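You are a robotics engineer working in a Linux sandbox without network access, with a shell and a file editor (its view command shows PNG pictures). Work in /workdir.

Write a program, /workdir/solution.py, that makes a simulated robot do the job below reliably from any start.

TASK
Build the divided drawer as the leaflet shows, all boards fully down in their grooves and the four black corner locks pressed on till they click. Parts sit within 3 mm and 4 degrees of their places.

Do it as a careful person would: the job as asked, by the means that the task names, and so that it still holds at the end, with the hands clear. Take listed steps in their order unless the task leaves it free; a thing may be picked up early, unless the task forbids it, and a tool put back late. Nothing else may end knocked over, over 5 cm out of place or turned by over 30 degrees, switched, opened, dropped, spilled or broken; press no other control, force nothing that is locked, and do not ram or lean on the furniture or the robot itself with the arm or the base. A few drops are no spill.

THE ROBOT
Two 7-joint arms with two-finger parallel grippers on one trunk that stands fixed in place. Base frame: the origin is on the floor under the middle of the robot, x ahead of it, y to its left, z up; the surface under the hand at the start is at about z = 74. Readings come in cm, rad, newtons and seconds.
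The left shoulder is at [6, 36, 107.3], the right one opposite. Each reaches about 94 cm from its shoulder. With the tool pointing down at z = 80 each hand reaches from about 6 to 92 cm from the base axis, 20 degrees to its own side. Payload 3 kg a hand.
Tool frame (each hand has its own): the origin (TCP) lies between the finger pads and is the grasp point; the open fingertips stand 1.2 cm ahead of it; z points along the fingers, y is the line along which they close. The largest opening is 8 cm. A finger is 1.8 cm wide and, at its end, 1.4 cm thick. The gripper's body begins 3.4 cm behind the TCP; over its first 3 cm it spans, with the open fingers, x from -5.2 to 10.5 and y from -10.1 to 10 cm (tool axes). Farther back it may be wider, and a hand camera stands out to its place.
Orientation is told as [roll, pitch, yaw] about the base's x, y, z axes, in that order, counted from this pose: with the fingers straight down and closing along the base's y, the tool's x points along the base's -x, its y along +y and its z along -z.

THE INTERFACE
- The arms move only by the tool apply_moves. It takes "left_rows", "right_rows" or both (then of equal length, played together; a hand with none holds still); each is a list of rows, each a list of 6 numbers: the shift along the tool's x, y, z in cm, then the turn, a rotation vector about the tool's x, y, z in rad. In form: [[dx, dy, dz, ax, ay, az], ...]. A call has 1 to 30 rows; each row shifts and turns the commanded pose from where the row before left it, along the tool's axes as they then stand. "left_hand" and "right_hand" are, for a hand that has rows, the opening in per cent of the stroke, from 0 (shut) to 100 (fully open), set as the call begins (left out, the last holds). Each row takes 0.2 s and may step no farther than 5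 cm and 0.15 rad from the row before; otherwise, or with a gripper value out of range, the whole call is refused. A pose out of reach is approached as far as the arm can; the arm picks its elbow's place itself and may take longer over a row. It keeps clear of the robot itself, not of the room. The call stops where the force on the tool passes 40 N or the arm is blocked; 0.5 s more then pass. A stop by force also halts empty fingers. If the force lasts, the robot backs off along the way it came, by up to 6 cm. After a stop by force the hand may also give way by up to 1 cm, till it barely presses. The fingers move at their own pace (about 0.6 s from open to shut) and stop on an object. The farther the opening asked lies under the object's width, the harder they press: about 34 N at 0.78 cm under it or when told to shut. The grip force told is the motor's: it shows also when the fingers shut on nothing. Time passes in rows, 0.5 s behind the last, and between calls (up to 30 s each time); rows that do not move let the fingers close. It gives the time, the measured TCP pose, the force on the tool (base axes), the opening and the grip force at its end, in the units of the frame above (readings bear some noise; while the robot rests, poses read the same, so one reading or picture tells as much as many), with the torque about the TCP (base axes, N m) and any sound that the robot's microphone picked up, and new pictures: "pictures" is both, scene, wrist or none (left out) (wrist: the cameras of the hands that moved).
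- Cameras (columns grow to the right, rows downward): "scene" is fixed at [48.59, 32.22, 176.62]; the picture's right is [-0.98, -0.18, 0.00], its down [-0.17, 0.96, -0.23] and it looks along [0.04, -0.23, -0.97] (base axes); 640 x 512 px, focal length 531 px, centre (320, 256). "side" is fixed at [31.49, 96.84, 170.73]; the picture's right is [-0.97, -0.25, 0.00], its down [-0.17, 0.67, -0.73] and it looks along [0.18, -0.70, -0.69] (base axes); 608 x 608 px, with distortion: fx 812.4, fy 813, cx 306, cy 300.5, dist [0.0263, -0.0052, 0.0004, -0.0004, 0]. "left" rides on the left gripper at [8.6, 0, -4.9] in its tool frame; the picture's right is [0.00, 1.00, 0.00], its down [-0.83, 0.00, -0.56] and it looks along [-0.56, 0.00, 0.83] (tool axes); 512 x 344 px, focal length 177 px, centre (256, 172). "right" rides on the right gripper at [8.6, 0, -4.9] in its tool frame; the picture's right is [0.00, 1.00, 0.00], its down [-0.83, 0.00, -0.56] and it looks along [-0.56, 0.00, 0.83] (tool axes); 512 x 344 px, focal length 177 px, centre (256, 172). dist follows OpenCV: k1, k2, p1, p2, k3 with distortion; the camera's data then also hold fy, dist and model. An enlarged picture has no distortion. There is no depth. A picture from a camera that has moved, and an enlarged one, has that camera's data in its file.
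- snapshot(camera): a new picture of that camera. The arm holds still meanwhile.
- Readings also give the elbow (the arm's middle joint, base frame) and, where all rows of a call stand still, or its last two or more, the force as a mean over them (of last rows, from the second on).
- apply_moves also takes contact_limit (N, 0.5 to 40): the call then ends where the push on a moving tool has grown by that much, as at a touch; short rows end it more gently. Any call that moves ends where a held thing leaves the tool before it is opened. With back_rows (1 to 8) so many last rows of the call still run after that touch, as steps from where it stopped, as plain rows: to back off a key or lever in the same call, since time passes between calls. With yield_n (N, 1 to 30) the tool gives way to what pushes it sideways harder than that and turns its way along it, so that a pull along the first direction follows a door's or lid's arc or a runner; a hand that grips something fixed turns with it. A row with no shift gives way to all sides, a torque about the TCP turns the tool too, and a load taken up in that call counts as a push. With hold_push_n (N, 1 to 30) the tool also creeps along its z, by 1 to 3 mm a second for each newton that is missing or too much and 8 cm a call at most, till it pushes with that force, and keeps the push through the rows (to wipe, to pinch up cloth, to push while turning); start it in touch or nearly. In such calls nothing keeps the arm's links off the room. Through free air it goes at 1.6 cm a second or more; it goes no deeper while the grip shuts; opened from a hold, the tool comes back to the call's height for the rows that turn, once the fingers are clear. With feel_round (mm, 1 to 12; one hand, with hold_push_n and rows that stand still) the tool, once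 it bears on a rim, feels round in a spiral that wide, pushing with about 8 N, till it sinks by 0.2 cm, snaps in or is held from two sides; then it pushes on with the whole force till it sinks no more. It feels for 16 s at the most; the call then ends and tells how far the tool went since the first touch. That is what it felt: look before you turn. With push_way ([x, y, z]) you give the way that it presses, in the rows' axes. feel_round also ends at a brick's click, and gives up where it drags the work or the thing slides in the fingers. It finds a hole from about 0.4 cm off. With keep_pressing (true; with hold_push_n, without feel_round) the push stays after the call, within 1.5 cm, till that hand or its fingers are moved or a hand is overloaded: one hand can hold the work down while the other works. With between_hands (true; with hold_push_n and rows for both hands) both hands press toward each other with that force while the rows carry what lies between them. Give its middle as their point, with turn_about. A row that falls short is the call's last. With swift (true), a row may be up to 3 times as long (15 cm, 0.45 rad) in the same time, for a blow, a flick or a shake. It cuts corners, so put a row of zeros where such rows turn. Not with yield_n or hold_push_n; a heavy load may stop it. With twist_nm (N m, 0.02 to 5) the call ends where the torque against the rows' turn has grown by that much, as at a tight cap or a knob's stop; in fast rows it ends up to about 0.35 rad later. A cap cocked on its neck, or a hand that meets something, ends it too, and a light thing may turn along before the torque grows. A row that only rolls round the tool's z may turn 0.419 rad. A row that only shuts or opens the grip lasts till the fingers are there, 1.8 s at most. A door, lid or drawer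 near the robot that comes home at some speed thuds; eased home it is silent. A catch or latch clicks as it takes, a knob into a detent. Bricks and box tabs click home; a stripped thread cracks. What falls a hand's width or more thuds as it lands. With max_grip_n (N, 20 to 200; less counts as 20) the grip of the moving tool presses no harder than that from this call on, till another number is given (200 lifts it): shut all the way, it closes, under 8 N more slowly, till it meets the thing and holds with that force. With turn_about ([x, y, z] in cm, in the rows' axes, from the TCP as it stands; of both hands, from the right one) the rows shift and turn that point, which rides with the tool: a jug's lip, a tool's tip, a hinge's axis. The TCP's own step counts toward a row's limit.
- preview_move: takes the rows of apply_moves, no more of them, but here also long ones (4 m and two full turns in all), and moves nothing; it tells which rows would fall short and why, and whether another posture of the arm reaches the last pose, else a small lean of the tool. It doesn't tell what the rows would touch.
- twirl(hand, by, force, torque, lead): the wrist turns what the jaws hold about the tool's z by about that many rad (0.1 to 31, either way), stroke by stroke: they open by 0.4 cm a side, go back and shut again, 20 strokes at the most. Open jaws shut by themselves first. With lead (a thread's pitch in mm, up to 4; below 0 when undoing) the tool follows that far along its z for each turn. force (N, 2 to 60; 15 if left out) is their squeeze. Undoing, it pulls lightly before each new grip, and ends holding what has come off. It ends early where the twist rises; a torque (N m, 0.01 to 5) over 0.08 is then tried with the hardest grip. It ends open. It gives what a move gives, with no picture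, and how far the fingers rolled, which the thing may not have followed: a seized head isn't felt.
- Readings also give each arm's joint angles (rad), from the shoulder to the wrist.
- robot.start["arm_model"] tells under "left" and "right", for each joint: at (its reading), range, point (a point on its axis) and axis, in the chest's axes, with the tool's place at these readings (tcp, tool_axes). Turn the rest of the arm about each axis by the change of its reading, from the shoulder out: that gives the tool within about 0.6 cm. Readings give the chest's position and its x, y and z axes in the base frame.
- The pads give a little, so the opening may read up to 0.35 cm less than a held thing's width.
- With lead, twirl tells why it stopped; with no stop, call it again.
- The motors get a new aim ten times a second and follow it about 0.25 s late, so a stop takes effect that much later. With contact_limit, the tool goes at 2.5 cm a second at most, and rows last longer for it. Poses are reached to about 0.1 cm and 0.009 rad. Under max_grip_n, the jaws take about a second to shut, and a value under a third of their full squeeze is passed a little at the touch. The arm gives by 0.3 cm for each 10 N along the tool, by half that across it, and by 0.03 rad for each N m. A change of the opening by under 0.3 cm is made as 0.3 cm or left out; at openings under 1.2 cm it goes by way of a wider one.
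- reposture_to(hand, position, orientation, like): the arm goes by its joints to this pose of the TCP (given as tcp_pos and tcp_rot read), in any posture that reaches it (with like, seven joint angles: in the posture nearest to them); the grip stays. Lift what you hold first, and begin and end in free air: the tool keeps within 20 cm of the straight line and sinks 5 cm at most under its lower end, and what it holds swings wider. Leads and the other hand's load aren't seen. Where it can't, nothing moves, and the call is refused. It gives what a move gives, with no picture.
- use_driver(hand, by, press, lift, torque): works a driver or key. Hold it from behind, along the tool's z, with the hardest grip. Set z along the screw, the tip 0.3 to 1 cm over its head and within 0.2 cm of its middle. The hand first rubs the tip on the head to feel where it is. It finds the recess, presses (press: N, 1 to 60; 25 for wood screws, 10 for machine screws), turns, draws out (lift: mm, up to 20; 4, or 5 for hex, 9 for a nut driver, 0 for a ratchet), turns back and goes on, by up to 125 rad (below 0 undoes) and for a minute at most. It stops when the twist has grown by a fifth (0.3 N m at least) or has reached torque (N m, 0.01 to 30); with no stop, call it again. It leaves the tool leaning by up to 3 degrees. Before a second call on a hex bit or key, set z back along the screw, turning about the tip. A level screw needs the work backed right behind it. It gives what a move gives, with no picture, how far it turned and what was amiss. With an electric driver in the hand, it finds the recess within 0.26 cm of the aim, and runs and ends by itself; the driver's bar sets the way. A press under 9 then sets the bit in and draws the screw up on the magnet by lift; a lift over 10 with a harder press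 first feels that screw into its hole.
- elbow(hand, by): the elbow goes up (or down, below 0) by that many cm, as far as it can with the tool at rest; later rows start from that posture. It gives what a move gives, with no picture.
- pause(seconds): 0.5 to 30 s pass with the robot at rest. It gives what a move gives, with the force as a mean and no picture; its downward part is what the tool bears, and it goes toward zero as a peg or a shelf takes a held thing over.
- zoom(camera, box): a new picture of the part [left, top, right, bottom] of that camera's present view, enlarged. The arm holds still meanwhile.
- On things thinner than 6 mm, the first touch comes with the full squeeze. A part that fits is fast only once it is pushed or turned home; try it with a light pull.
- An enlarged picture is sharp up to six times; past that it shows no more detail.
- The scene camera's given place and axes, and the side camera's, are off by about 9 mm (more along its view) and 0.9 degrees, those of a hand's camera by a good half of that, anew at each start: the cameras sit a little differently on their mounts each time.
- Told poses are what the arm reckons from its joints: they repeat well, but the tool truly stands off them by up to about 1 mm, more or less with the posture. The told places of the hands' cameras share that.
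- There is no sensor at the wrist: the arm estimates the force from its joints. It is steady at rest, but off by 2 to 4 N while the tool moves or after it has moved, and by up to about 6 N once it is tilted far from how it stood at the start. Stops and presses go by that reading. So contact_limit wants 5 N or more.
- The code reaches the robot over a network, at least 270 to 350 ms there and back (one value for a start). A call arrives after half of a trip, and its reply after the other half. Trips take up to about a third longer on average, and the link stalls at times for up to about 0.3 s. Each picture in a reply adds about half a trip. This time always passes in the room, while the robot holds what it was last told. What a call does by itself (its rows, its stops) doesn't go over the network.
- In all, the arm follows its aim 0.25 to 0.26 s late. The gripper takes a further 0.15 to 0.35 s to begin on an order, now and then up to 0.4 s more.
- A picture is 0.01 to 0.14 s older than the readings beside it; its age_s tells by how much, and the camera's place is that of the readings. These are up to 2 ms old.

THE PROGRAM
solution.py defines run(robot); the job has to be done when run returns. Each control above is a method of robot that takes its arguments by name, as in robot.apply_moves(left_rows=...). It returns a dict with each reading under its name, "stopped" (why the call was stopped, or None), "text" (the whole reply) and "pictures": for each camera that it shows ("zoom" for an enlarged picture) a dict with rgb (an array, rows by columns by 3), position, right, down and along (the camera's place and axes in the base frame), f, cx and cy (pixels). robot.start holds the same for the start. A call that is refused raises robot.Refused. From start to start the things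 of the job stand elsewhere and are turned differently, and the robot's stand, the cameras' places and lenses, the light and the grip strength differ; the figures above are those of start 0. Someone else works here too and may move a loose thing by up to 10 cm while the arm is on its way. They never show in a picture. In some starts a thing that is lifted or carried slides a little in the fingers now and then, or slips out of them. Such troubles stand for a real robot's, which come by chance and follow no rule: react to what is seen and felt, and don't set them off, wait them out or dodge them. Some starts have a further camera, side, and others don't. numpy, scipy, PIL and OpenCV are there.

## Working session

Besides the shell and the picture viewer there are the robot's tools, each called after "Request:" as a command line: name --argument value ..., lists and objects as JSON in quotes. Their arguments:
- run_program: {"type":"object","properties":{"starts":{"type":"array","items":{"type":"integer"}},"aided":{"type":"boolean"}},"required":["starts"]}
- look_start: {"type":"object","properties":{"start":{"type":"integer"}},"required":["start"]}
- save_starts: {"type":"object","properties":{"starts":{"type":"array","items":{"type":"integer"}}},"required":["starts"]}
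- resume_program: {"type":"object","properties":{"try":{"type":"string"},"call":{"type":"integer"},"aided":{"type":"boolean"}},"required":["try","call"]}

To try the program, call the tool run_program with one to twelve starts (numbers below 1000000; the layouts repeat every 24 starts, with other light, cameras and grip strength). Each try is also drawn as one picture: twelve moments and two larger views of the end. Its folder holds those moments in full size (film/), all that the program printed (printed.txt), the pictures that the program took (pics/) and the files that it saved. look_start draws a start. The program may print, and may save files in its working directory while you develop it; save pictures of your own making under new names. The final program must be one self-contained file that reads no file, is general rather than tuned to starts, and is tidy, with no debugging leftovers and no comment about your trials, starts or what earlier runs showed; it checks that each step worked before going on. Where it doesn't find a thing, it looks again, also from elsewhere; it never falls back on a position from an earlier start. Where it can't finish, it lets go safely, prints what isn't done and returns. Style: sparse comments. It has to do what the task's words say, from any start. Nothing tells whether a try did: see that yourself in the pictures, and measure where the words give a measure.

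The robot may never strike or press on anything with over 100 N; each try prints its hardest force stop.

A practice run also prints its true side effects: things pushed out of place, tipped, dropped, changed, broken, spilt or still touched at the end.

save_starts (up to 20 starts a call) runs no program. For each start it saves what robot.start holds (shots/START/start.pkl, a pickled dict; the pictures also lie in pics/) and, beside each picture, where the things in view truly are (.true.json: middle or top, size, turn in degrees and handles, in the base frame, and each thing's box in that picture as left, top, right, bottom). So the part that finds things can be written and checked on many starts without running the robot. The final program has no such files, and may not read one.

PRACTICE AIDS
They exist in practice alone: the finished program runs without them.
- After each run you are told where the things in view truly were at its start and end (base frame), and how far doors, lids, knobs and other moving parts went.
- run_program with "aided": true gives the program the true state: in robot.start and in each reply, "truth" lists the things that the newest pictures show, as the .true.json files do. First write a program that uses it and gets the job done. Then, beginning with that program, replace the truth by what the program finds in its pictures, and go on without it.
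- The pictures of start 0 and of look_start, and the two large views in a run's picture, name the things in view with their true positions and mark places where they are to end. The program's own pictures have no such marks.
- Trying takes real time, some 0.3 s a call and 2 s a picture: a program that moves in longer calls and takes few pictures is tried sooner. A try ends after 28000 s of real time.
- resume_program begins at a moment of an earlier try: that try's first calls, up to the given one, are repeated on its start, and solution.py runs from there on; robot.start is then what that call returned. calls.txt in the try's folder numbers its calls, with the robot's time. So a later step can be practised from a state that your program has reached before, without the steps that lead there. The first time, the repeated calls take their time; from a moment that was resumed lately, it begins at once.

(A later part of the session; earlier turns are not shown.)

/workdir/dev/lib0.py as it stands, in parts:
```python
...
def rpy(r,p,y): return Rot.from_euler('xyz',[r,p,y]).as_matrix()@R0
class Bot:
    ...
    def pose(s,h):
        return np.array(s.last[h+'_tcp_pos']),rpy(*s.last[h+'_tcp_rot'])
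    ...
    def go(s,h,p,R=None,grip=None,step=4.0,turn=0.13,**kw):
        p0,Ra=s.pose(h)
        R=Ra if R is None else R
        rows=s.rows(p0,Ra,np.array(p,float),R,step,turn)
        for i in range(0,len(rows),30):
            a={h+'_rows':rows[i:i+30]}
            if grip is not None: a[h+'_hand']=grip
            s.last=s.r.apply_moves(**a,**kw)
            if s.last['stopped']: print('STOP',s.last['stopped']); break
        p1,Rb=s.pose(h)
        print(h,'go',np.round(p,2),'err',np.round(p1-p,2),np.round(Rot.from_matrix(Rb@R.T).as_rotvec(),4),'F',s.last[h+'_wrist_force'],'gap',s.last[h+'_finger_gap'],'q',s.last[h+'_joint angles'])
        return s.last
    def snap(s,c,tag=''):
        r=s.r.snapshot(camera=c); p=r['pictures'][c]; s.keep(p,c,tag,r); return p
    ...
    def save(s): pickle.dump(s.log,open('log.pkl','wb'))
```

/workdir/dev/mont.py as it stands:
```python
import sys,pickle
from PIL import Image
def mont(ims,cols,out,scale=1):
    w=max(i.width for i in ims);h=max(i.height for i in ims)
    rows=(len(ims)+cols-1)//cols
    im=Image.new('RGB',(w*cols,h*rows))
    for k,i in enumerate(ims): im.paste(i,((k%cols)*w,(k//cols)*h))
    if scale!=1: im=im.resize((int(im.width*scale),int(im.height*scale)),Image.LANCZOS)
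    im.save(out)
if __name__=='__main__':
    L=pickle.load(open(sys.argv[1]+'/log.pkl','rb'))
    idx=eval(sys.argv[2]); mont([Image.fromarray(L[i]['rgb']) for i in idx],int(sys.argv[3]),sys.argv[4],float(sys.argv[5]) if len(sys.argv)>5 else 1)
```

Request:
run_program --starts '[0]' --aided true

```text
start 0: the program ran to its end; ended at 61 s after 36 calls; force stops 0; side effects: wj front is still touched; picture: runs/005_start0/film.png
truly, at the start (base frame, cm): drawer front middle [51.5, 36.0, 77.6], turned 180.0 degrees; drawer back middle [51.5, 30.4, 77.2], turned 180.0 degrees; long divider middle [51.5, 26.7, 76.8], turned 0.0 degrees; long divider middle [51.5, 23.3, 76.8], turned 0.0 degrees; long divider middle [51.3, -15.5, 76.8], turned 6.0 degrees; short divider middle [51.7, -19.0, 76.8], turned 6.0 degrees; short divider middle [52.0, -22.5, 76.8], turned 6.0 degrees; short divider middle [52.4, -25.9, 76.8], turned 6.0 degrees; corner lock middle [35.9, -21.5, 74.6], turned 112.0 degrees; corner lock middle [69.2, -13.1, 74.6], turned 16.0 degrees; corner lock middle [60.4, -32.3, 74.6], turned -37.0 degrees; corner lock middle [71.3, -28.9, 74.6], turned -132.0 degrees; wide board holder middle [51.5, 29.2, 74.9], turned -90.0 degrees; narrow board holder middle [51.9, -20.7, 74.9], turned -84.0 degrees; blue valve middle [63.0, -38.5, 76.7], turned -90.0 degrees; drawer base middle [53.3, 3.6, 77.4], turned -90.0 degrees
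truly, at the end (base frame, cm): drawer front middle [45.0, 16.0, 115.6], turned 180.0 degrees; drawer back middle [51.5, 30.3, 77.2], turned 180.0 degrees; long divider middle [51.5, 26.6, 76.8], turned 0.0 degrees; long divider middle [51.5, 23.2, 76.8], turned 0.0 degrees; long divider middle [51.3, -15.5, 76.8], turned 6.0 degrees; short divider middle [51.7, -19.0, 76.8], turned 6.0 degrees; short divider middle [52.0, -22.5, 76.8], turned 6.0 degrees; short divider middle [52.4, -25.9, 76.8], turned 6.0 degrees; corner lock middle [35.9, -21.5, 74.6], turned 112.0 degrees; corner lock middle [69.2, -13.1, 74.6], turned 16.0 degrees; corner lock middle [60.4, -32.3, 74.6], turned -37.0 degrees; corner lock middle [71.3, -28.9, 74.6], turned -132.0 degrees; narrow board holder middle [51.9, -20.7, 74.9], turned -84.0 degrees; drawer base middle [53.3, 3.6, 77.4], turned -90.0 degrees; blue valve middle [63.0, -38.5, 76.7], turned -90.0 degrees
2.543, 0.003, 0.572, 0.017]
left go [ 45.  15. 108.] err [-0.07 -0.03  0.04] [ 0.    -0.001 -0.   ] F [1.3, 0.6, -3.2] gap 1.79 q [0.248, -0.33, 0.23, 2.389, 0.089, 1.08, 0.424]
right go [ 45 -12 105] err [ 0.03 -0.01 -0.01] [-0.007   0.0006  0.001 ] F [0.4, -1.2, 1.3] gap 8.01 q [1.223, -0.476, -0.864, 2.632, 0.942, 0.675, -1.937]
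left go [ 45.  15. 118.] err [-0.06  0.04  0.03] [0. 0. 0.] F [-0.9, 0.6, -3.1] gap 1.79 q [0.241, -0.38, 0.213, 2.178, 0.086, 1.342, 0.419]
[{'name': 'drawer front', 'centre': [45.0, 16.0, 115.6], 'size': [31.2, 3.7, 6.2], 'yaw': 180.0, 'tilt': 0, 'foot_top_z': [112.5, 118.7]}, {'name': 'drawer back', 'centre': [51.5, 30.3, 77.2], 'size': [27.0, 1.2, 5.4], 'yaw': 180.0, 'tilt': 0, 'foot_top_z': [74.5, 79.9]}, {'name': 'long divider', 'centre': [51.5, 26.6, 76.8], 'size': [27.0, 0.6, 4.6], 'yaw': 0.0, 'tilt': 0, 'foot_top_z': [74.5, 79.1]}, {'name': 'long divider', 'centre': [51.5, 23.2, 76.8], 'size': [27.0, 0.6, 4.6], 'yaw': 0.0, 'tilt': 0, 'foot_top_z': [74.5, 79.1]}, {'name': 'long divider', 'centre': [51.3, -15.5, 76.8], 'size': [27.0, 0.6, 4.6], 'yaw': 6.0, 'tilt': 0, 'foot_top_z': [74.5, 79.1]}, {'name': 'short divider', 'centre': [51.7, -19.0, 76.8], 'size': [23.0, 0.6, 4.6], 'yaw': 6.0, 'tilt': 0, 'foot_top_z': [74.5, 79.1]}, {'name': 'short divider', 'centre': [52.0, -22.5, 76.8], 'size': [23.0, 0.6, 4.6], 'yaw': 6.0, 'tilt': 0, 'foot_top_z': [74.5, 79.1]}, {'name': 'short divider', 'centre': [52.4, -25.9, 76.8], 'size': [23.0, 0.6, 4.6], 'yaw': 6.0, 'tilt': 0, 'foot_top_z': [74.5, 79.1]}, {'name': 'corner lock', 'centre': [35.9, -21.5, 74.6], 'size': [2.2, 2.2, 1.3], 'yaw': 112.0, 'tilt': 0, 'foot_top_z': [74.0, 75.3]}, {'name': 'corner lock', 'centre': [69.2, -13.1, 74.6], 'size': [2.2, 2.2, 1.3], 'yaw': 16.0, 'tilt': 0, 'foot_top_z': [74.0, 75.3]}, {'name': 'corner lock', 'centre': [60.4, -32.3, 74.6], 'size': [2.2, 2.2, 1.3], 'yaw': -37.0, 'tilt': 0, 'foot_top_z': [74.0, 75.3]}, {'name': 'corner lock', 'centre': [71.3, -28.9, 74.6], 'size': [2.2, 2.2, 1.3], 'yaw': -132.0, 'tilt': 0, 'foot_top_z': [74.0, 75.3]}, {'name': 'narrow board holder', 'centre': [51.9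, -20.7, 74.9], 'size': [14.9, 18.8, 1.9], 'yaw': -84.0, 'tilt': 0, 'foot_top_z': [74.0, 75.9]}, {'name': 'drawer base', 'centre': [53.3, 3.6, 77.4], 'size': [28.8, 25.7, 6.9], 'yaw': -90.0, 'tilt': 0, 'foot_top_z': [74.0, 80.9]}, {'name': 'blue valve', 'centre': [63.0, -38.5, 76.7], 'size': [2.7, 3.6, 5.4], 'yaw': -90.0, 'tilt': 0, 'foot_top_z': [74.0, 79.4]}]
```

```bash
cd /workdir; grep -E "go|STOP|^left_(wrist|torque|finger)" runs/005_start0/printed.txt | cut -c1-170; python3 dev/mont.py runs/005_start0 "[1,3,5,6,8,9,10,11,12,13,14,15,17,18,19]" 3 pics/a.png
```

```text
left go [ 45  22 105] err [ 0.02  0.05 -0.02] [-0.004  -0.003   0.0022] F [-0.9, 0.4, -0.2] gap 8.01 q [-0.07, -0.414, 0.394, 2.527, 0.187, 1.004, 1.766]
right go [ 45 -20 105] err [-0.06  0.06 -0.07] [ 0.002 -0.004  0.   ] F [-0.1, 2.0, 1.8] gap 8.01 q [0.272, -0.363, 0.115, 2.512, 0.049, 0.988, 0.353]
right go [ 45 -12 105] err [ 0.01 -0.03  0.04] [-0.005  0.004  0.004] F [-0.3, -0.1, 1.0] gap 8.01 q [1.239, -0.489, -0.881, 2.632, 0.923, 0.67, -1.923]
left go [ 45  22 112] err [-0.01 -0.03  0.  ] [ 0.002 -0.002  0.002] F [-0.4, 1.1, -0.4] gap 8.01 q [0.192, -0.449, 0.136, 2.396, 0.061, 1.189, 0.295]
left go [ 45  22 112] err [-0.02  0.01 -0.01] [ 0.002   0.005  -0.0038] F [0.2, 1.9, -0.2] gap 8.01 q [-0.087, -0.476, 0.379, 2.389, 0.182, 1.21, 1.754]
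left go [ 45  22 112] err [ 0.02  0.01 -0.01] [-0.     -0.002  -0.0002] F [-0.7, -0.1, -0.5] gap 1.99 q [0.452, -0.445, -0.096, 2.396, -0.045, 1.187, -1.189]
left go [ 45  22 112] err [0.01 0.01 0.  ] [ 0.    -0.002  0.003] F [0.3, 0.1, 0.3] gap 1.99 q [0.18, -0.449, 0.147, 2.396, 0.066, 1.189, 0.29]
right go [ 40 -35 110] err [-0.06 -0.07 -0.16] [ 0.009 -0.007 -0.005] F [0.8, 0.4, 0.9] gap 8.01 q [-0.016, -0.689, 0.035, 2.637, 0.033, 1.189, 0.005]
left go [51.5 35.  90. ] err [-0.11  0.02 -0.03] [-0.002  0.007 -0.002] F [0.5, 0.7, 0.7] gap 3.58 q [0.042, 0.028, -0.021, 2.545, 0.007, 0.574, 0.014]
left go [51.5 35.  80. ] err [ 0.03 -0.02  0.09] [-0.    -0.004  0.002] F [-0.1, 0.3, -0.3] gap 3.58 q [0.038, 0.307, -0.012, 2.529, 0.017, 0.311, 0.009]
left go [51.5 35.  80. ] err [ 0.04  0.02 -0.01] [ 0.002 -0.    -0.   ] F [-0.5, 0.5, -0.3] gap 1.79 q [0.04, 0.309, -0.016, 2.529, 0.016, 0.307, 0.01]
left_wrist_force: [0.2, 0.2, 2.0]
left_torque: [-0.15, 0.23, -0.03]
left_finger_gap: 1.79
left_finger_force: 34.3
left go [51.5 35.  90. ] err [-0.01  0.04 -0.15] [-0.002  0.005  0.   ] F [0.1, 0.2, -3.6] gap 1.79 q [0.04, 0.033, -0.019, 2.543, 0.003, 0.572, 0.017]
left go [ 45.  15. 108.] err [-0.07 -0.03  0.04] [ 0.    -0.001 -0.   ] F [1.3, 0.6, -3.2] gap 1.79 q [0.248, -0.33, 0.23, 2.389, 0.089, 1.08, 0.424]
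right go [ 45 -12 105] err [ 0.03 -0.01 -0.01] [-0.007   0.0006  0.001 ] F [0.4, -1.2, 1.3] gap 8.01 q [1.223, -0.476, -0.864, 2.632, 0.942, 0.675, -1.937]
left go [ 45.  15. 118.] err [-0.06  0.04  0.03] [0. 0. 0.] F [-0.9, 0.6, -3.1] gap 1.79 q [0.241, -0.38, 0.213, 2.178, 0.086, 1.342, 0.419]
```

View /workdir/pics/a.png

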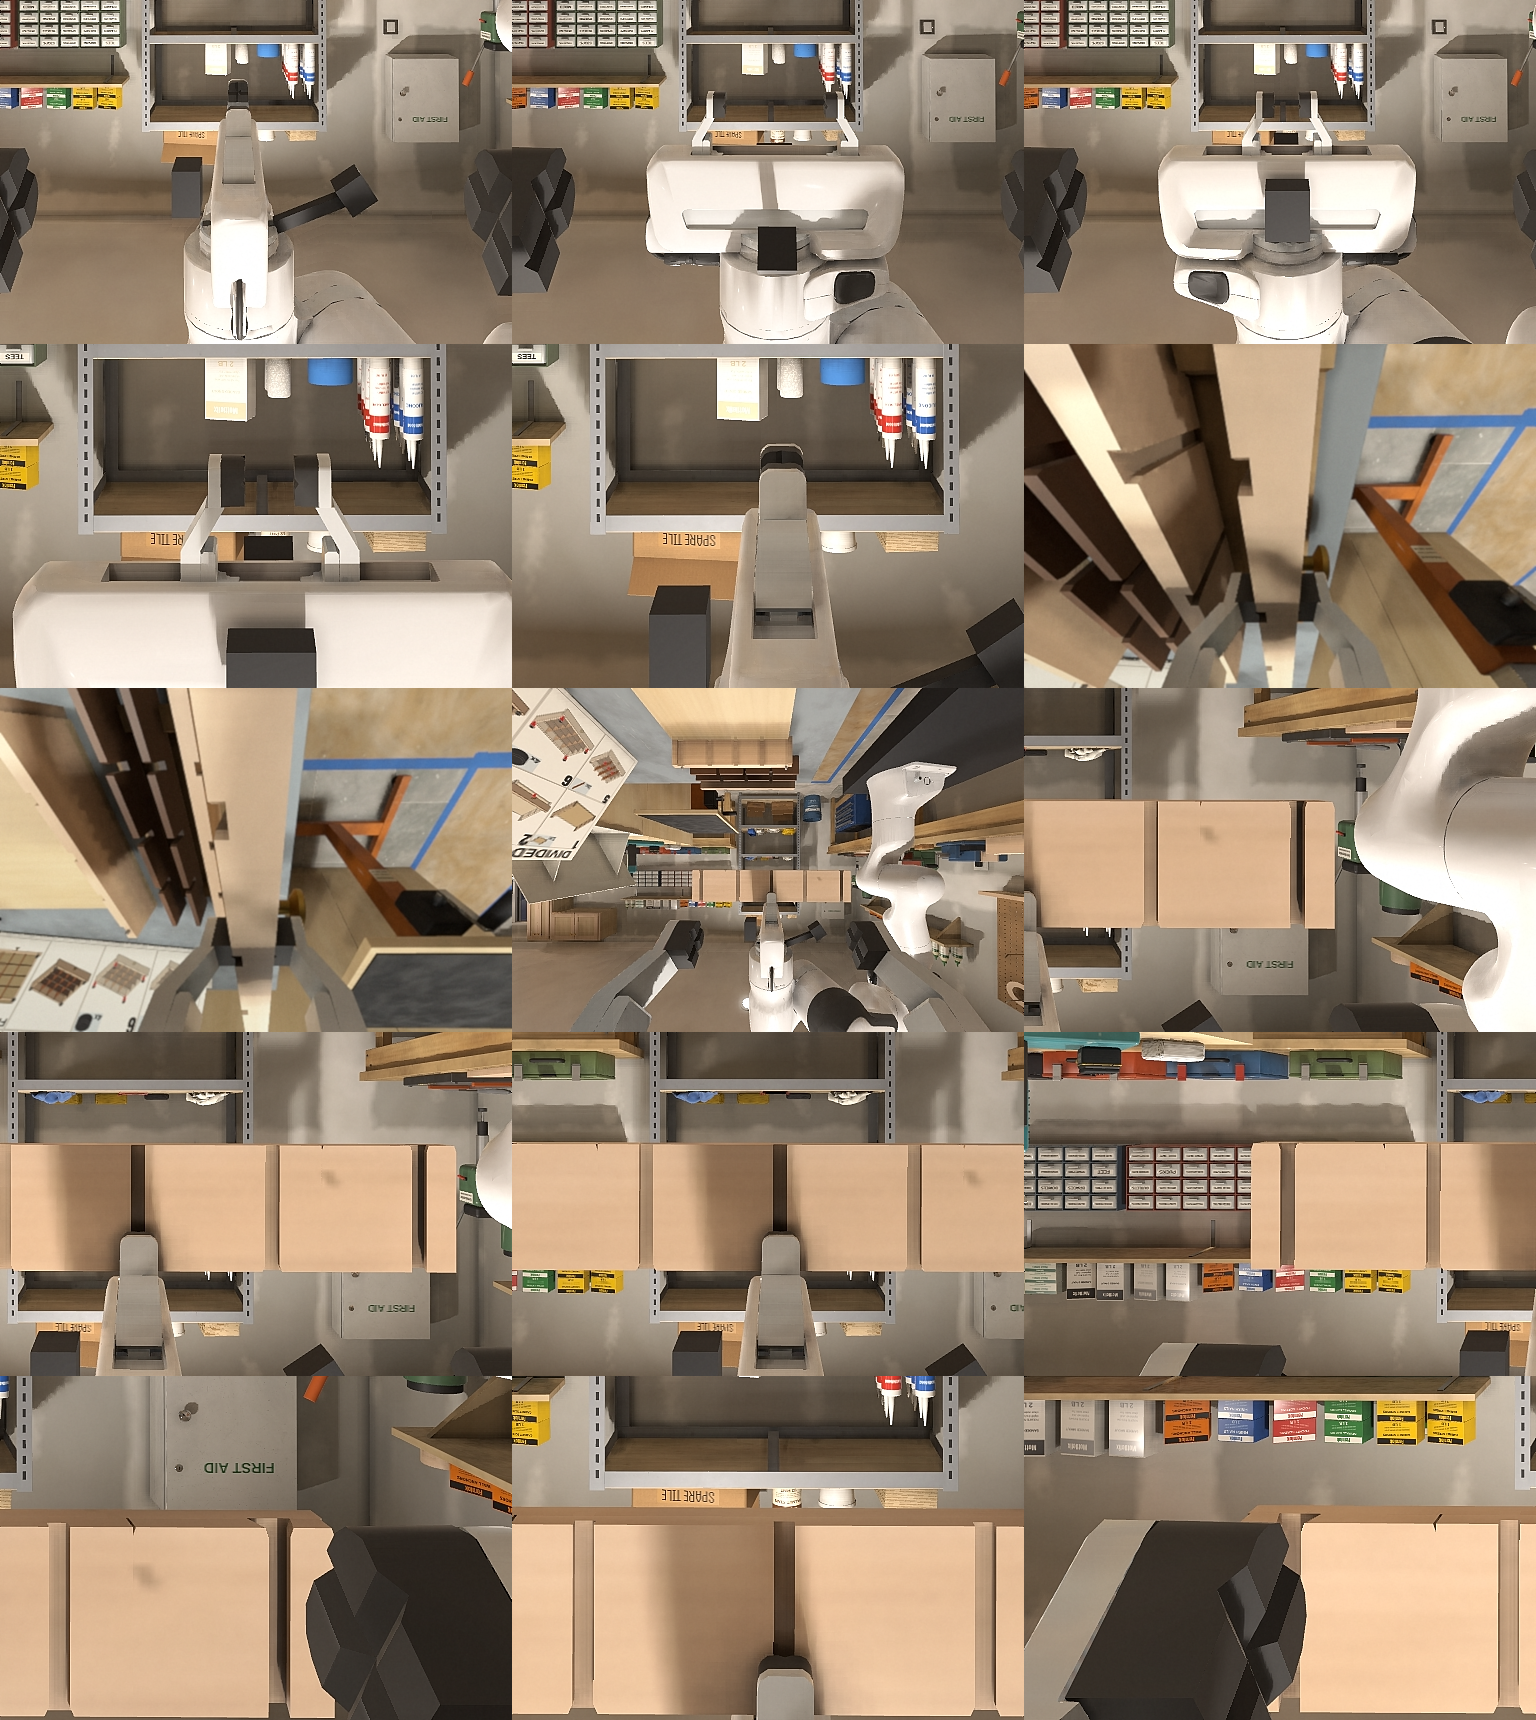

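```bash
cd /workdir; cat > dev/e3.py <<'E'
def tr(b,name):
    return [t for t in b.truth if t['name']==name]
def fine(b,h,p,R):
    b.go(h,p,R); b.go(h,p,R)
def run(robot):
    b=Bot(robot); b.truth=robot.start['truth']
    O=np.array([52.5,3.6,74.]); 
    b.go('right',[40,-40,105],rpy(0,0,0))
    def show(name):
        r=robot.snapshot(camera='scene')
        print('   TRUTH',[(t['name'][:9],t['centre'],t['yaw'],t['tilt']) for t in r['truth'] if t['name'] in (name,'drawer base')])
    def board(h,name,c,yaw,H,T,off,tgt,tyaw,zb):
        u=np.array([np.cos(yaw),np.sin(yaw),0]); R=rpy(0,0,yaw)
        g=np.array([c[0],c[1],74.5+H-0.5])+off*u
        b.go(h,g+[0,0,8],R,grip=(T+1.3)/8*100)
        b.go(h,g+[0,0,2],R); b.go(h,g,R,contact_limit=8);b.go(h,g,R)
        b.go(h,g,R,grip=0); b.last=robot.apply_moves(**{h+'_rows':[[0]*6]*3})
        b.go(h,g+[0,0,8],R,step=2)
        u=np.array([np.cos(tyaw),np.sin(tyaw),0]); R=rpy(0,0,tyaw)
        t=O+[tgt[0],tgt[1],zb+H-0.5]+off*u
        up=np.array([t[0],t[1],g[2]+8]); b.go(h,up,R)
        up[2]=74+6.4+H-0.5; fine(b,h,up,R); b.snap(h)
        for z in (5.5,4.2,3,1.5,zb,zb-0.4):
            up[2]=74+z+H-0.5
            r=b.go(h,up,R,contact_limit=15,step=0.4); print('     z',z,r[h+'_torque'],[l for l in r['text'].split('\n') if 'sound' in l or 'click' in l])
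            if r['stopped']: break
        show(name)
        b.go(h,b.pose(h)[0],R,grip=(T+1.3)/8*100);b.last=robot.apply_moves(**{h+'_rows':[[0]*6]*3})
        b.go(h,b.pose(h)[0]+[0,0,9],R)
        show(name)
    hp=np.pi/2
    board('left','drawer front',[51.5,35.05],0,6.2,1.8,0,[-12.1,0],hp,0)
    board('left','drawer back',[51.5,30.35],0,5.4,1.2,0,[11.8,0],hp,0.6)
    board('left','long divider',[51.5,26.65],0,4.6,.6,-3.3,[5.6,0],hp,0.6)
    board('left','long divider',[51.5,23.25],0,4.6,.6,-3.3,[0,0],hp,0.6)
    b.go('left',[40,40,105],rpy(0,0,0))
    y=np.radians(6)
    board('right','long divider',[51.3,-15.5],y,4.6,.6,-3.3,[-5.6,0],hp,0.6)
    board('right','short divider',[51.7,-19.0],y,4.6,.6,-2.8,[0,6.6],0,0.6)
    board('right','short divider',[52.05,-22.45],y,4.6,.6,-2.8,[0,0],0,0.6)
    board('right','short divider',[52.4,-25.9],y,4.6,.6,-2.8,[0,-6.6],0,0.6)
    b.save()
E
cat dev/lib0.py dev/e3.py | sed "s/,'q',s.last\[h+'_joint angles'\])/)/" > solution.py; python3 - <<'E'
import pickle
for s in range(24):
    st=pickle.load(open(f'/workdir/shots/{s}/start.pkl','rb'))
    print(s,[(c,p['f'],p['rgb'].shape[:2],p.get('model')) for c,p in st['pictures'].items() if c in('scene','side')],st['pictures']['scene']['position'],st['left_tcp_rot'],st['right_tcp_rot'],st['left_tcp_pos'][2],st['right_tcp_pos'][2],st['pictures']['left']['f'],st['pictures']['right']['f'],'dist' in st['pictures']['left'])
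E
```

```text
0 [('scene', 531.0, (512, 640), None), ('side', 812.4, (608, 608), 'radial')] [ 48.59  32.22 176.62] [0.0, 0.0, 0.0] [0.0, 0.0, 0.0] 100.53 99.26 176.7 176.7 False
1 [('scene', 703.4, (512, 640), None), ('side', 577.8, (608, 608), 'radial')] [ 23.27  28.96 203.35] [0.0, 0.0, -0.002] [0.0, -0.002, 0.0] 100.66 102.3 176.7 176.7 False
2 [('scene', 703.4, (512, 640), None), ('side', 599.2, (608, 608), 'radial')] [ 92.96  23.07 205.11] [0.0, 0.002, 0.0] [0.0, 0.0, 0.0] 101.35 106.58 176.7 176.7 False
3 [('scene', 546.8, (512, 640), None), ('side', 812.4, (608, 608), 'radial')] [ 14.47 -33.33 179.04] [0.0, 0.0, 0.0] [0.0, 0.002, 0.0] 108.24 100.39 176.7 176.7 False
4 [('scene', 605.0, (512, 640), None), ('side', 701.7, (608, 608), 'radial')] [ 55.95 -41.88 178.76] [0.0, 0.0, 0.0] [0.0, 0.0, -0.002] 107.11 107.5 176.7 176.7 False
5 [('scene', 605.2, (512, 640), None), ('side', 693.3, (608, 608), 'radial')] [ 18.62  -5.01 171.43] [0.0, 0.0, 0.0] [0.0, 0.0, 0.0] 100.99 108.21 176.7 176.7 False
6 [('scene', 703.4, (512, 640), None), ('side', 812.4, (608, 608), 'radial')] [ 73.77 -47.31 211.65] [0.0, 0.0, 0.0] [0.002, 0.002, 0.0] 106.48 109.47 176.7 176.7 False
7 [('scene', 667.6, (512, 640), None), ('side', 639.5, (608, 608), 'radial')] [ 18.81  -0.38 177.72] [0.0, 0.0, 0.0] [0.0, 0.0, -0.002] 98.55 100.7 176.7 176.7 False
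8 [('scene', 471.6, (512, 640), None), ('side', 812.4, (608, 608), 'radial')] [ 61.13 -20.65 174.42] [0.0, 0.0, 0.002] [0.0, 0.0, 0.0] 105.6 99.07 176.7 176.7 False
9 [('scene', 559.4, (512, 640), None), ('side', 812.4, (608, 608), 'radial')] [ 65.24 -48.03 175.01] [0.0, 0.0, 0.0] [0.0, 0.0, 0.0] 107.17 106.83 176.7 176.7 False
10 [('scene', 538.4, (512, 640), None), ('side', 559.7, (608, 608), 'radial')] [ 40.11  15.84 181.82] [0.0, 0.0, 0.0] [0.0, 0.0, 0.0] 106.76 105.76 176.7 176.7 False
11 [('scene', 703.4, (512, 640), None), ('side', 710.8, (608, 608), 'radial')] [ 36.78  -2.82 193.73] [0.0, 0.002, 0.003] [0.0, 0.0, 0.002] 98.91 106.21 176.7 176.7 False
12 [('scene', 703.1, (512, 640), None), ('side', 630.5, (608, 608), 'radial')] [ 41.4   40.54 211.67] [0.0, 0.0, 0.0] [0.0, 0.0, 0.0] 108.19 103.0 176.7 176.7 False
13 [('scene', 703.4, (512, 640), None), ('side', 812.4, (608, 608), 'radial')] [ 17.85  34.5  209.6 ] [0.0, 0.0, -0.002] [0.0, 0.0, 0.0] 99.68 98.85 176.7 176.7 False
14 [('scene', 595.3, (512, 640), None), ('side', 812.4, (608, 608), 'radial')] [ 12.54  -1.52 177.96] [0.0, 0.002, 0.0] [0.0, -0.002, 0.0] 106.32 102.27 176.7 176.7 False
15 [('scene', 566.8, (512, 640), None), ('side', 543.9, (608, 608), 'radial')] [ 20.6    2.69 175.58] [0.0, 0.0, 0.0] [0.0, 0.0, 0.0] 107.96 108.58 176.7 176.7 False
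16 [('scene', 545.2, (512, 640), None), ('side', 778.2, (608, 608), 'radial')] [ 23.1    0.61 180.3 ] [0.0, 0.0, -0.002] [0.0, 0.0, 0.0] 101.12 108.47 176.7 176.7 False
17 [('scene', 552.8, (512, 640), None), ('side', 561.2, (608, 608), 'radial')] [ 48.16 -14.84 180.85] [0.0, 0.0, 0.002] [0.0, 0.0, 0.0] 103.67 103.17 176.7 176.7 False
18 [('scene', 651.7, (512, 640), None), ('side', 608.1, (608, 608), 'radial')] [ 68.27 -35.83 177.1 ] [0.0, 0.0, 0.0] [0.0, 0.0, 0.0] 106.72 105.78 176.7 176.7 False
19 [('scene', 595.2, (512, 640), None), ('side', 661.6, (608, 608), 'radial')] [ 10.94   3.59 176.93] [-0.006, -0.003, 0.003] [-0.002, 0.001, 0.001] 103.13 101.54 176.7 176.7 False
20 [('scene', 517.5, (512, 640), None), ('side', 534.3, (608, 608), 'radial')] [ 42.34   9.92 180.4 ] [0.001, -0.002, -0.001] [0.0, 0.0, 0.0] 105.14 106.01 176.7 176.7 False
21 [('scene', 630.8, (512, 640), None), ('side', 552.2, (608, 608), 'radial')] [ 7.3320e+01 -1.7000e-01  1.7752e+02] [0.0, 0.0, 0.0] [0.0, 0.0, 0.004] 107.24 100.46 176.7 176.7 False
22 [('scene', 700.4, (512, 640), None), ('side', 601.3, (608, 608), 'radial')] [ 89.48 -51.75 209.19] [0.0, 0.0, 0.0] [0.0, 0.0, 0.0] 101.89 99.49 176.7 176.7 False
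23 [('scene', 703.4, (512, 640), None), ('side', 812.4, (608, 608), 'radial')] [ 62.01   6.94 180.25] [0.0, 0.0, 0.0] [0.0, 0.0, 0.0] 107.55 100.08 176.7 176.7 False
```

Request:
run_program --starts '[0]' --aided true

```text
start 0: the program ran to its end; ended at 275 s after 175 calls; force stops 1, the hardest at 40 N; side effects: none; picture: runs/006_start0/film.png
truly, at the start (base frame, cm): drawer front middle [51.5, 36.0, 77.6], turned 180.0 degrees; drawer back middle [51.5, 30.4, 77.2], turned 180.0 degrees; long divider middle [51.5, 26.7, 76.8], turned 0.0 degrees; long divider middle [51.5, 23.3, 76.8], turned 0.0 degrees; long divider middle [51.3, -15.5, 76.8], turned 6.0 degrees; short divider middle [51.7, -19.0, 76.8], turned 6.0 degrees; short divider middle [52.0, -22.5, 76.8], turned 6.0 degrees; short divider middle [52.4, -25.9, 76.8], turned 6.0 degrees; corner lock middle [35.9, -21.5, 74.6], turned 112.0 degrees; corner lock middle [69.2, -13.1, 74.6], turned 16.0 degrees; corner lock middle [60.4, -32.3, 74.6], turned -37.0 degrees; corner lock middle [71.3, -28.9, 74.6], turned -132.0 degrees; wide board holder middle [51.5, 29.2, 74.9], turned -90.0 degrees; narrow board holder middle [51.9, -20.7, 74.9], turned -84.0 degrees; blue valve middle [63.0, -38.5, 76.7], turned -90.0 degrees; drawer base middle [53.3, 3.6, 77.4], turned -90.0 degrees
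truly, at the end (base frame, cm): drawer front middle [39.4, 3.6, 77.1], turned -90.0 degrees; drawer back middle [64.3, 3.6, 77.5], turned -90.0 degrees; long divider middle [58.1, 3.6, 77.1], turned 90.0 degrees; long divider middle [52.5, 3.5, 77.1], turned 90.0 degrees; long divider middle [47.0, 3.5, 77.1], turned 90.0 degrees; short divider middle [52.5, 10.2, 77.1], turned 0.0 degrees; short divider middle [52.6, 3.6, 77.1], turned 0.0 degrees; short divider middle [52.8, -3.1, 80.5], turned 0.0 degrees; corner lock middle [35.9, -21.5, 74.6], turned 112.0 degrees; corner lock middle [69.2, -13.1, 74.6], turned 16.0 degrees; corner lock middle [60.4, -32.3, 74.6], turned -37.0 degrees; corner lock middle [71.3, -28.9, 74.6], turned -132.0 degrees; drawer base middle [53.3, 3.6, 77.4], turned -90.0 degrees; narrow board holder middle [51.9, -20.7, 74.9], turned -84.0 degrees; wide board holder middle [51.5, 29.2, 74.9], turned -90.0 degrees; drawer leaflet middle [85.9, 3.1, 87.3], turned -99.0 degrees
, -90.0, 0)]
right go [49.74  3.64 78.87] err [-0.05 -0.07 -0.72] [-0.004  0.     0.   ] F [-1.1, 0.2, 0.5] gap 1.93
right go [49.68  3.57 87.16] err [ 0.02 -0.05  0.03] [ 0.007  0.007 -0.   ] F [0.6, 0.2, 0.1] gap 1.93
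   TRUTH [('short div', [52.5, 10.2, 77.1], 0.0, 0), ('short div', [52.6, 3.6, 77.1], 0.0, 0), ('short div', [52.4, -25.9, 76.8], 6.0, 0), ('drawer ba', [53.3, 3.6, 77.4], -90.0, 0)]
right go [ 49.62 -26.19  86.6 ] err [-0.07 -0.04  0.03] [ 0.0039 -0.0086  0.0013] F [0.6, 1.4, -0.9] gap 1.93
right go [ 49.62 -26.19  80.6 ] err [-0.05  0.05 -0.03] [-0.0093  0.002   0.0013] F [0.9, 1.8, 0.5] gap 1.93
right go [ 49.62 -26.19  78.6 ] err [ 0.03  0.   -0.05] [-0.0005  0.005   0.0023] F [0.7, 3.2, 0.9] gap 1.93
right go [ 49.62 -26.19  78.6 ] err [0.07 0.01 0.07] [ 0.0005 -0.005  -0.0087] F [0.3, 2.8, 0.0] gap 1.93
right go [ 49.62 -26.19  78.6 ] err [-0.06 -0.02 -0.03] [-0.0005  0.005   0.0013] F [0.0, 3.2, 0.3] gap 0.56
right go [ 49.62 -26.19  86.6 ] err [-0.02 -0.04  0.06] [-0.0002  0.002   0.0013] F [-0.2, 1.9, -1.1] gap 0.56
right go [49.7 -3.  86.6] err [-0.01  0.02  0.01] [ 0.005 -0.005  0.004] F [0.5, 1.9, -0.7] gap 0.56
right go [49.7 -3.  84.5] err [-0.04  0.01  0.09] [-0.003  0.002 -0.005] F [0.6, 0.2, 1.0] gap 0.56
right go [49.7 -3.  84.5] err [ 0.06 -0.01 -0.05] [ 0.003 -0.003  0.004] F [0.9, 1.1, 1.3] gap 0.56
right go [49.7 -3.  83.6] err [0.   0.04 0.18] [ 0.002 -0.008  0.002] F [0.0, 1.5, 4.9] gap 0.56
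     z 5.5 [-0.03, -0.44, 0.19] []
right go [49.7 -3.  82.3] err [-0.07 -0.04 -0.02] [-0.002  0.002  0.   ] F [-0.8, 2.3, 5.0] gap 0.53
     z 4.2 [0.03, -0.43, 0.22] []
STOP stopped in row 3 (right hand): the force on the tool changed by as much as was asked; the commanded pose now lies on the row's line, as far along as the tool got
right go [49.7 -3.  81.1] err [-0.05 -0.02  0.75] [-0.005  0.003  0.   ] F [-0.8, 0.3, 3.3] gap 0.56
     z 3 [-0.08, -0.22, 0.23] []
   TRUTH [('short div', [52.5, 10.2, 77.1], 0.0, 1), ('short div', [52.6, 3.6, 77.1], 0.0, 1), ('short div', [52.8, -3.0, 80.5], 0.0, 10), ('drawer ba', [53.3, 3.6, 77.4], -90.0, 0)]
right go [49.65 -3.02 81.85] err [ 0.01 -0.01  0.  ] [ 0.005  0.005 -0.   ] F [-0.5, 0.8, 0.2] gap 1.96
right go [49.66 -3.03 90.86] err [ 0.05 -0.06 -0.04] [-0.003  0.002  0.   ] F [-0.6, 0.7, 0.3] gap 1.96
   TRUTH [('short div', [52.5, 10.2, 77.1], 0.0, 1), ('short div', [52.6, 3.6, 77.1], 0.0, 1), ('short div', [52.8, -3.1, 80.5], 0.0, 10), ('drawer ba', [53.3, 3.6, 77.4], -90.0, 0)]
```

```bash
cd /workdir; python3 - <<'E'
L=open('runs/006_start0/printed.txt').read().split('\n')
for i,l in enumerate(L):
    if l.startswith('     z'):
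        print(L[i-2][:50] if L[i-2].startswith('STOP') else '', L[i-1][L[i-1].find('err'):],l.strip())
    if 'TRUTH' in l: print(l[:260])
E
grep -n STOP runs/006_start0/printed.txt | cut -c1-150; python3 dev/mont.py runs/006_start0 "range(8)" 3 pics/a.png
```

```text
 err [-0.03 -0.01  0.01] [-0.002  -0.      0.0022] F [0.4, -0.7, -2.5] gap 1.79 z 5.5 [-0.13, 0.09, 0.04] []
 err [ 0.01  0.04 -0.06] [ 0.004  -0.     -0.0038] F [0.4, -0.3, -3.0] gap 1.79 z 4.2 [-0.24, -0.01, 0.12] []
 err [0.02 0.06 0.06] [ 0.004  -0.     -0.0038] F [-0.3, 0.3, -2.2] gap 1.79 z 3 [-0.15, 0.07, 0.02] []
 err [ 0.02 -0.02 -0.04] [-0.003   0.     -0.0018] F [-1.2, 0.2, -1.9] gap 1.79 z 1.5 [-0.14, -0.07, 0.24] []
 err [-0.05 -0.05  0.03] [-0.002  -0.      0.0052] F [0.9, -0.2, -2.1] gap 1.79 z 0 [-0.1, 0.03, 0.06] []
 err [ 0.   -0.06  0.41] [-0.002   0.002   0.0002] F [-2.8, 0.2, 10.4] gap 1.79 z -0.4 [0.13, 0.11, 0.25] []
   TRUTH [('drawer fr', [39.4, 3.6, 77.1], -90.0, 0), ('drawer ba', [53.3, 3.6, 77.4], -90.0, 0)]
   TRUTH [('drawer fr', [39.5, 3.6, 77.1], -90.0, 0), ('drawer ba', [53.3, 3.6, 77.4], -90.0, 0)]
 err [0.   0.03 0.01] [0.     0.     0.0002] F [0.1, -0.3, -1.5] gap 1.18 z 5.5 [-0.05, 0.15, 0.18] []
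 err [ 0.02 -0.08 -0.01] [0.     0.     0.0002] F [0.0, -0.7, -0.6] gap 1.18 z 4.2 [-0.09, 0.01, 0.09] []
 err [ 0.    0.01 -0.01] [0.     0.     0.0002] F [1.2, 0.7, -1.0] gap 1.18 z 3 [-0.16, 0.04, 0.14] []
 err [0.02 0.02 0.02] [0.     0.     0.0002] F [-0.3, -0.5, -1.8] gap 1.18 z 1.5 [-0.06, -0.13, 0.16] []
 err [-0.02 -0.04  0.24] [ 0.      0.     -0.0018] F [-1.3, 1.5, 5.1] gap 1.18 z 0.6 [-0.05, 0.02, 0.03] []
 err [ 0.   -0.04  0.64] [ 0.      0.     -0.0018] F [-4.6, 1.0, 16.7] gap 1.18 z 0.19999999999999996 [0.08, 0.14, 0.09] []
   TRUTH [('drawer ba', [64.3, 3.6, 77.5], -90.0, 0), ('drawer ba', [53.3, 3.6, 77.4], -90.0, 0)]
   TRUTH [('drawer ba', [64.3, 3.6, 77.5], -90.0, 0), ('drawer ba', [53.3, 3.6, 77.4], -90.0, 0)]
 err [-0.03 -0.04  0.06] [0.006  0.     0.0002] F [1.2, -1.2, 0.5] gap 0.59 z 5.5 [-0.21, 0.07, 0.11] []
 err [-0.03  0.03 -0.04] [-0.002  -0.      0.0002] F [1.4, -0.7, 0.0] gap 0.59 z 4.2 [-0.05, 0.18, 0.08] []
 err [ 0.01  0.01 -0.01] [-0.004  -0.002   0.0002] F [-1.1, -0.3, 0.2] gap 0.59 z 3 [-0.14, -0.18, 0.09] []
 err [ 0.06 -0.02  0.03] [-0.004  -0.002   0.0002] F [-0.2, -1.0, 0.0] gap 0.59 z 1.5 [-0.02, -0.07, 0.15] []
 err [0.02 0.03 0.17] [0.     0.     0.0002] F [0.8, 0.8, 4.7] gap 0.59 z 0.6 [-0.18, 0.04, 0.08] []
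 err [0.03 0.02 0.57] [ 0.001  -0.002   0.0002] F [-1.6, 2.3, 16.0] gap 0.59 z 0.19999999999999996 [-0.09, 0.09, 0.09] []
   TRUTH [('long divi', [58.1, 3.7, 77.1], 90.0, 0), ('long divi', [51.5, 23.3, 76.8], 0.0, 0), ('long divi', [51.3, -15.5, 76.8], 6.0, 0), ('drawer ba', [53.3, 3.7, 77.4], -90.0, 0)]
   TRUTH [('long divi', [58.1, 3.7, 77.1], 90.0, 0), ('long divi', [51.5, 23.3, 76.8], 0.0, 0), ('long divi', [51.3, -15.5, 76.8], 6.0, 0), ('drawer ba', [53.3, 3.7, 77.4], -90.0, 0)]
 err [-0.02 -0.05 -0.01] [0.004  0.005  0.0012] F [1.0, 0.2, 0.5] gap 0.59 z 5.5 [0.0, 0.13, 0.05] []
 err [ 0.02 -0.02  0.04] [0.002  0.005  0.0012] F [0.0, -0.4, -0.4] gap 0.59 z 4.2 [-0.19, 0.02, 0.21] []
 err [ 0.    0.09 -0.01] [-0.004  -0.005   0.0022] F [0.6, 1.0, 0.2] gap 0.59 z 3 [-0.24, 0.04, 0.09] []
 err [ 0.   -0.01 -0.01] [0.004  0.005  0.0002] F [0.1, -0.4, -0.1] gap 0.59 z 1.5 [-0.04, 0.02, 0.13] []
 err [ 0.01 -0.07  0.12] [-0.003  -0.005  -0.0038] F [1.0, -0.3, 2.4] gap 0.59 z 0.6 [-0.17, 0.08, 0.12] []
 err [ 0.02 -0.07  0.52] [-0.003  -0.003  -0.0038] F [-2.8, 1.2, 13.8] gap 0.59 z 0.19999999999999996 [-0.23, 0.12, 0.01] []
   TRUTH [('long divi', [58.1, 3.7, 77.1], 90.0, 0), ('long divi', [52.5, 3.6, 77.1], 90.0, 0), ('long divi', [51.3, -15.5, 76.8], 6.0, 0), ('drawer ba', [53.3, 3.6, 77.4], -90.0, 0)]
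   TRUTH [('long divi', [58.1, 3.7, 77.1], 90.0, 0), ('long divi', [52.5, 3.6, 77.1], 90.0, 0), ('long divi', [51.3, -15.5, 76.8], 6.0, 0), ('drawer ba', [53.3, 3.6, 77.4], -90.0, 0)]
 err [-0.02  0.05 -0.03] [-0.002  -0.      0.0032] F [0.2, 1.1, 4.9] gap 0.53 z 5.5 [-0.01, -0.23, 0.15] []
 err [ 0.04 -0.01  0.02] [0.004  0.002  0.0002] F [0.0, 1.5, 3.7] gap 0.53 z 4.2 [-0.09, -0.22, 0.16] []
 err [ 0.01  0.01 -0.02] [0.002  0.002  0.0002] F [0.6, -0.2, 3.3] gap 0.53 z 3 [0.07, -0.17, 0.19] []
 err [0.02 0.04 0.02] [-0.007  -0.      0.0002] F [1.4, 1.6, 1.9] gap 0.53 z 1.5 [-0.17, -0.01, 0.13] []
 err [-0.01 -0.02  0.24] [0.003  0.004  0.0002] F [-1.0, -0.9, 8.2] gap 0.53 z 0.6 [0.03, 0.03, 0.1] []
STOP stopped in row 2 (right hand): the force on t err [-0.02 -0.03  0.62] [ 0.005  -0.005   0.0012] F [1.0, 0.2, 2.7] gap 0.53 z 0.19999999999999996 [0.01, -0.03, 0.13] []
   TRUTH [('long divi', [58.1, 3.6, 77.1], 90.0, 0), ('long divi', [52.5, 3.5, 77.1], 90.0, 0), ('long divi', [46.9, 3.5, 77.1], 90.0, 0), ('drawer ba', [53.3, 3.6, 77.4], -90.0, 0)]
   TRUTH [('long divi', [58.1, 3.6, 77.1], 90.0, 0), ('long divi', [52.5, 3.5, 77.1], 90.0, 0), ('long divi', [46.9, 3.5, 77.1], 90.0, 0), ('drawer ba', [53.3, 3.6, 77.4], -90.0, 0)]
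 err [0.02 0.02 0.02] [-0.004 -0.003 -0.   ] F [1.1, 1.3, 2.0] gap 0.53 z 5.5 [-0.08, -0.08, 0.13] []
 err [-0.04 -0.02  0.02] [ 0.005 -0.003  0.   ] F [1.5, 0.9, 0.6] gap 0.53 z 4.2 [-0.03, -0.07, 0.17] []
 err [-0.01 -0.04 -0.01] [-0.003 -0.004 -0.   ] F [0.2, 2.4, 0.8] gap 0.53 z 3 [-0.24, -0.18, 0.13] []
 err [0.03 0.04 0.04] [0.    0.003 0.   ] F [-0.6, 2.9, 1.3] gap 0.53 z 1.5 [-0.34, -0.2, 0.14] []
 err [-0.06  0.04  0.16] [0.    0.001 0.   ] F [0.6, 2.5, 5.6] gap 0.53 z 0.6 [-0.37, 0.27, 0.24] []
 err [0.01 0.05 0.56] [ 0.002  0.001 -0.   ] F [-4.3, -0.1, 15.6] gap 0.53 z 0.19999999999999996 [-0.38, -0.24, 0.06] []
   TRUTH [('short div', [52.5, 10.3, 77.1], 0.0, 0), ('short div', [52.0, -22.5, 76.8], 6.0, 0), ('short div', [52.4, -25.9, 76.8], 6.0, 0), ('drawer ba', [53.3, 3.6, 77.4], -90.0, 0)]
   TRUTH [('short div', [52.5, 10.2, 77.1], 0.0, 0), ('short div', [52.0, -22.5, 76.8], 6.0, 0), ('short div', [52.4, -25.9, 76.8], 6.0, 0), ('drawer ba', [53.3, 3.6, 77.4], -90.0, 0)]
 err [-0.01 -0.02  0.01] [-0.004  0.005  0.   ] F [1.3, 1.1, 2.5] gap 0.53 z 5.5 [0.05, -0.01, 0.1] []
 err [0.02 0.02 0.  ] [0.007 0.    0.   ] F [-0.2, 1.6, 2.0] gap 0.53 z 4.2 [-0.11, -0.18, 0.21] []
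 err [ 0.   -0.02  0.  ] [-0.002 -0.002 -0.   ] F [0.7, 2.4, -0.5] gap 0.53 z 3 [-0.19, -0.08, 0.28] []
 err [0.01 0.03 0.02] [-0.004 -0.002 -0.   ] F [-0.3, 2.0, 0.0] gap 0.53 z 1.5 [-0.2, -0.24, 0.2] []
 err [0.04 0.01 0.17] [0.005 0.    0.   ] F [-0.7, 1.5, 7.2] gap 0.53 z 0.6 [-0.22, -0.1, 0.21] []
 err [0.04 0.04 0.57] [-0.002  0.     0.   ] F [-3.7, 1.2, 17.5] gap 0.53 z 0.19999999999999996 [-0.18, -0.17, 0.2] []
   TRUTH [('short div', [52.5, 10.2, 77.1], 0.0, 0), ('short div', [52.5, 3.7, 77.1], 0.0, 0), ('short div', [52.4, -25.9, 76.8], 6.0, 0), ('drawer ba', [53.3, 3.6, 77.4], -90.0, 0)]
   TRUTH [('short div', [52.5, 10.2, 77.1], 0.0, 0), ('short div', [52.6, 3.6, 77.1], 0.0, 0), ('short div', [52.4, -25.9, 76.8], 6.0, 0), ('drawer ba', [53.3, 3.6, 77.4], -90.0, 0)]
 err [0.   0.04 0.18] [ 0.002 -0.008  0.002] F [0.0, 1.5, 4.9] gap 0.56 z 5.5 [-0.03, -0.44, 0.19] []
 err [-0.07 -0.04 -0.02] [-0.002  0.002  0.   ] F [-0.8, 2.3, 5.0] gap 0.53 z 4.2 [0.03, -0.43, 0.22] []
STOP stopped in row 3 (right hand): the force on t err [-0.05 -0.02  0.75] [-0.005  0.003  0.   ] F [-0.8, 0.3, 3.3] gap 0.56 z 3 [-0.08, -0.22, 0.23] []
   TRUTH [('short div', [52.5, 10.2, 77.1], 0.0, 1), ('short div', [52.6, 3.6, 77.1], 0.0, 1), ('short div', [52.8, -3.0, 80.5], 0.0, 10), ('drawer ba', [53.3, 3.6, 77.4], -90.0, 0)]
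   TRUTH [('short div', [52.5, 10.2, 77.1], 0.0, 1), ('short div', [52.6, 3.6, 77.1], 0.0, 1), ('short div', [52.8, -3.1, 80.5], 0.0, 10), ('drawer ba', [53.3, 3.6, 77.4], -90.0, 0)]
24:STOP stopped in row 1 (left hand): the force on the tool passed its limit at 40 N (the readings are from after the stop); the commanded pose is now
123:STOP stopped in row 2 (right hand): the force on the tool changed by as much as was asked; the commanded pose now lies on the row's line, as far a
193:STOP stopped in row 3 (right hand): the force on the tool changed by as much as was asked; the commanded pose now lies on the row's line, as far a
```

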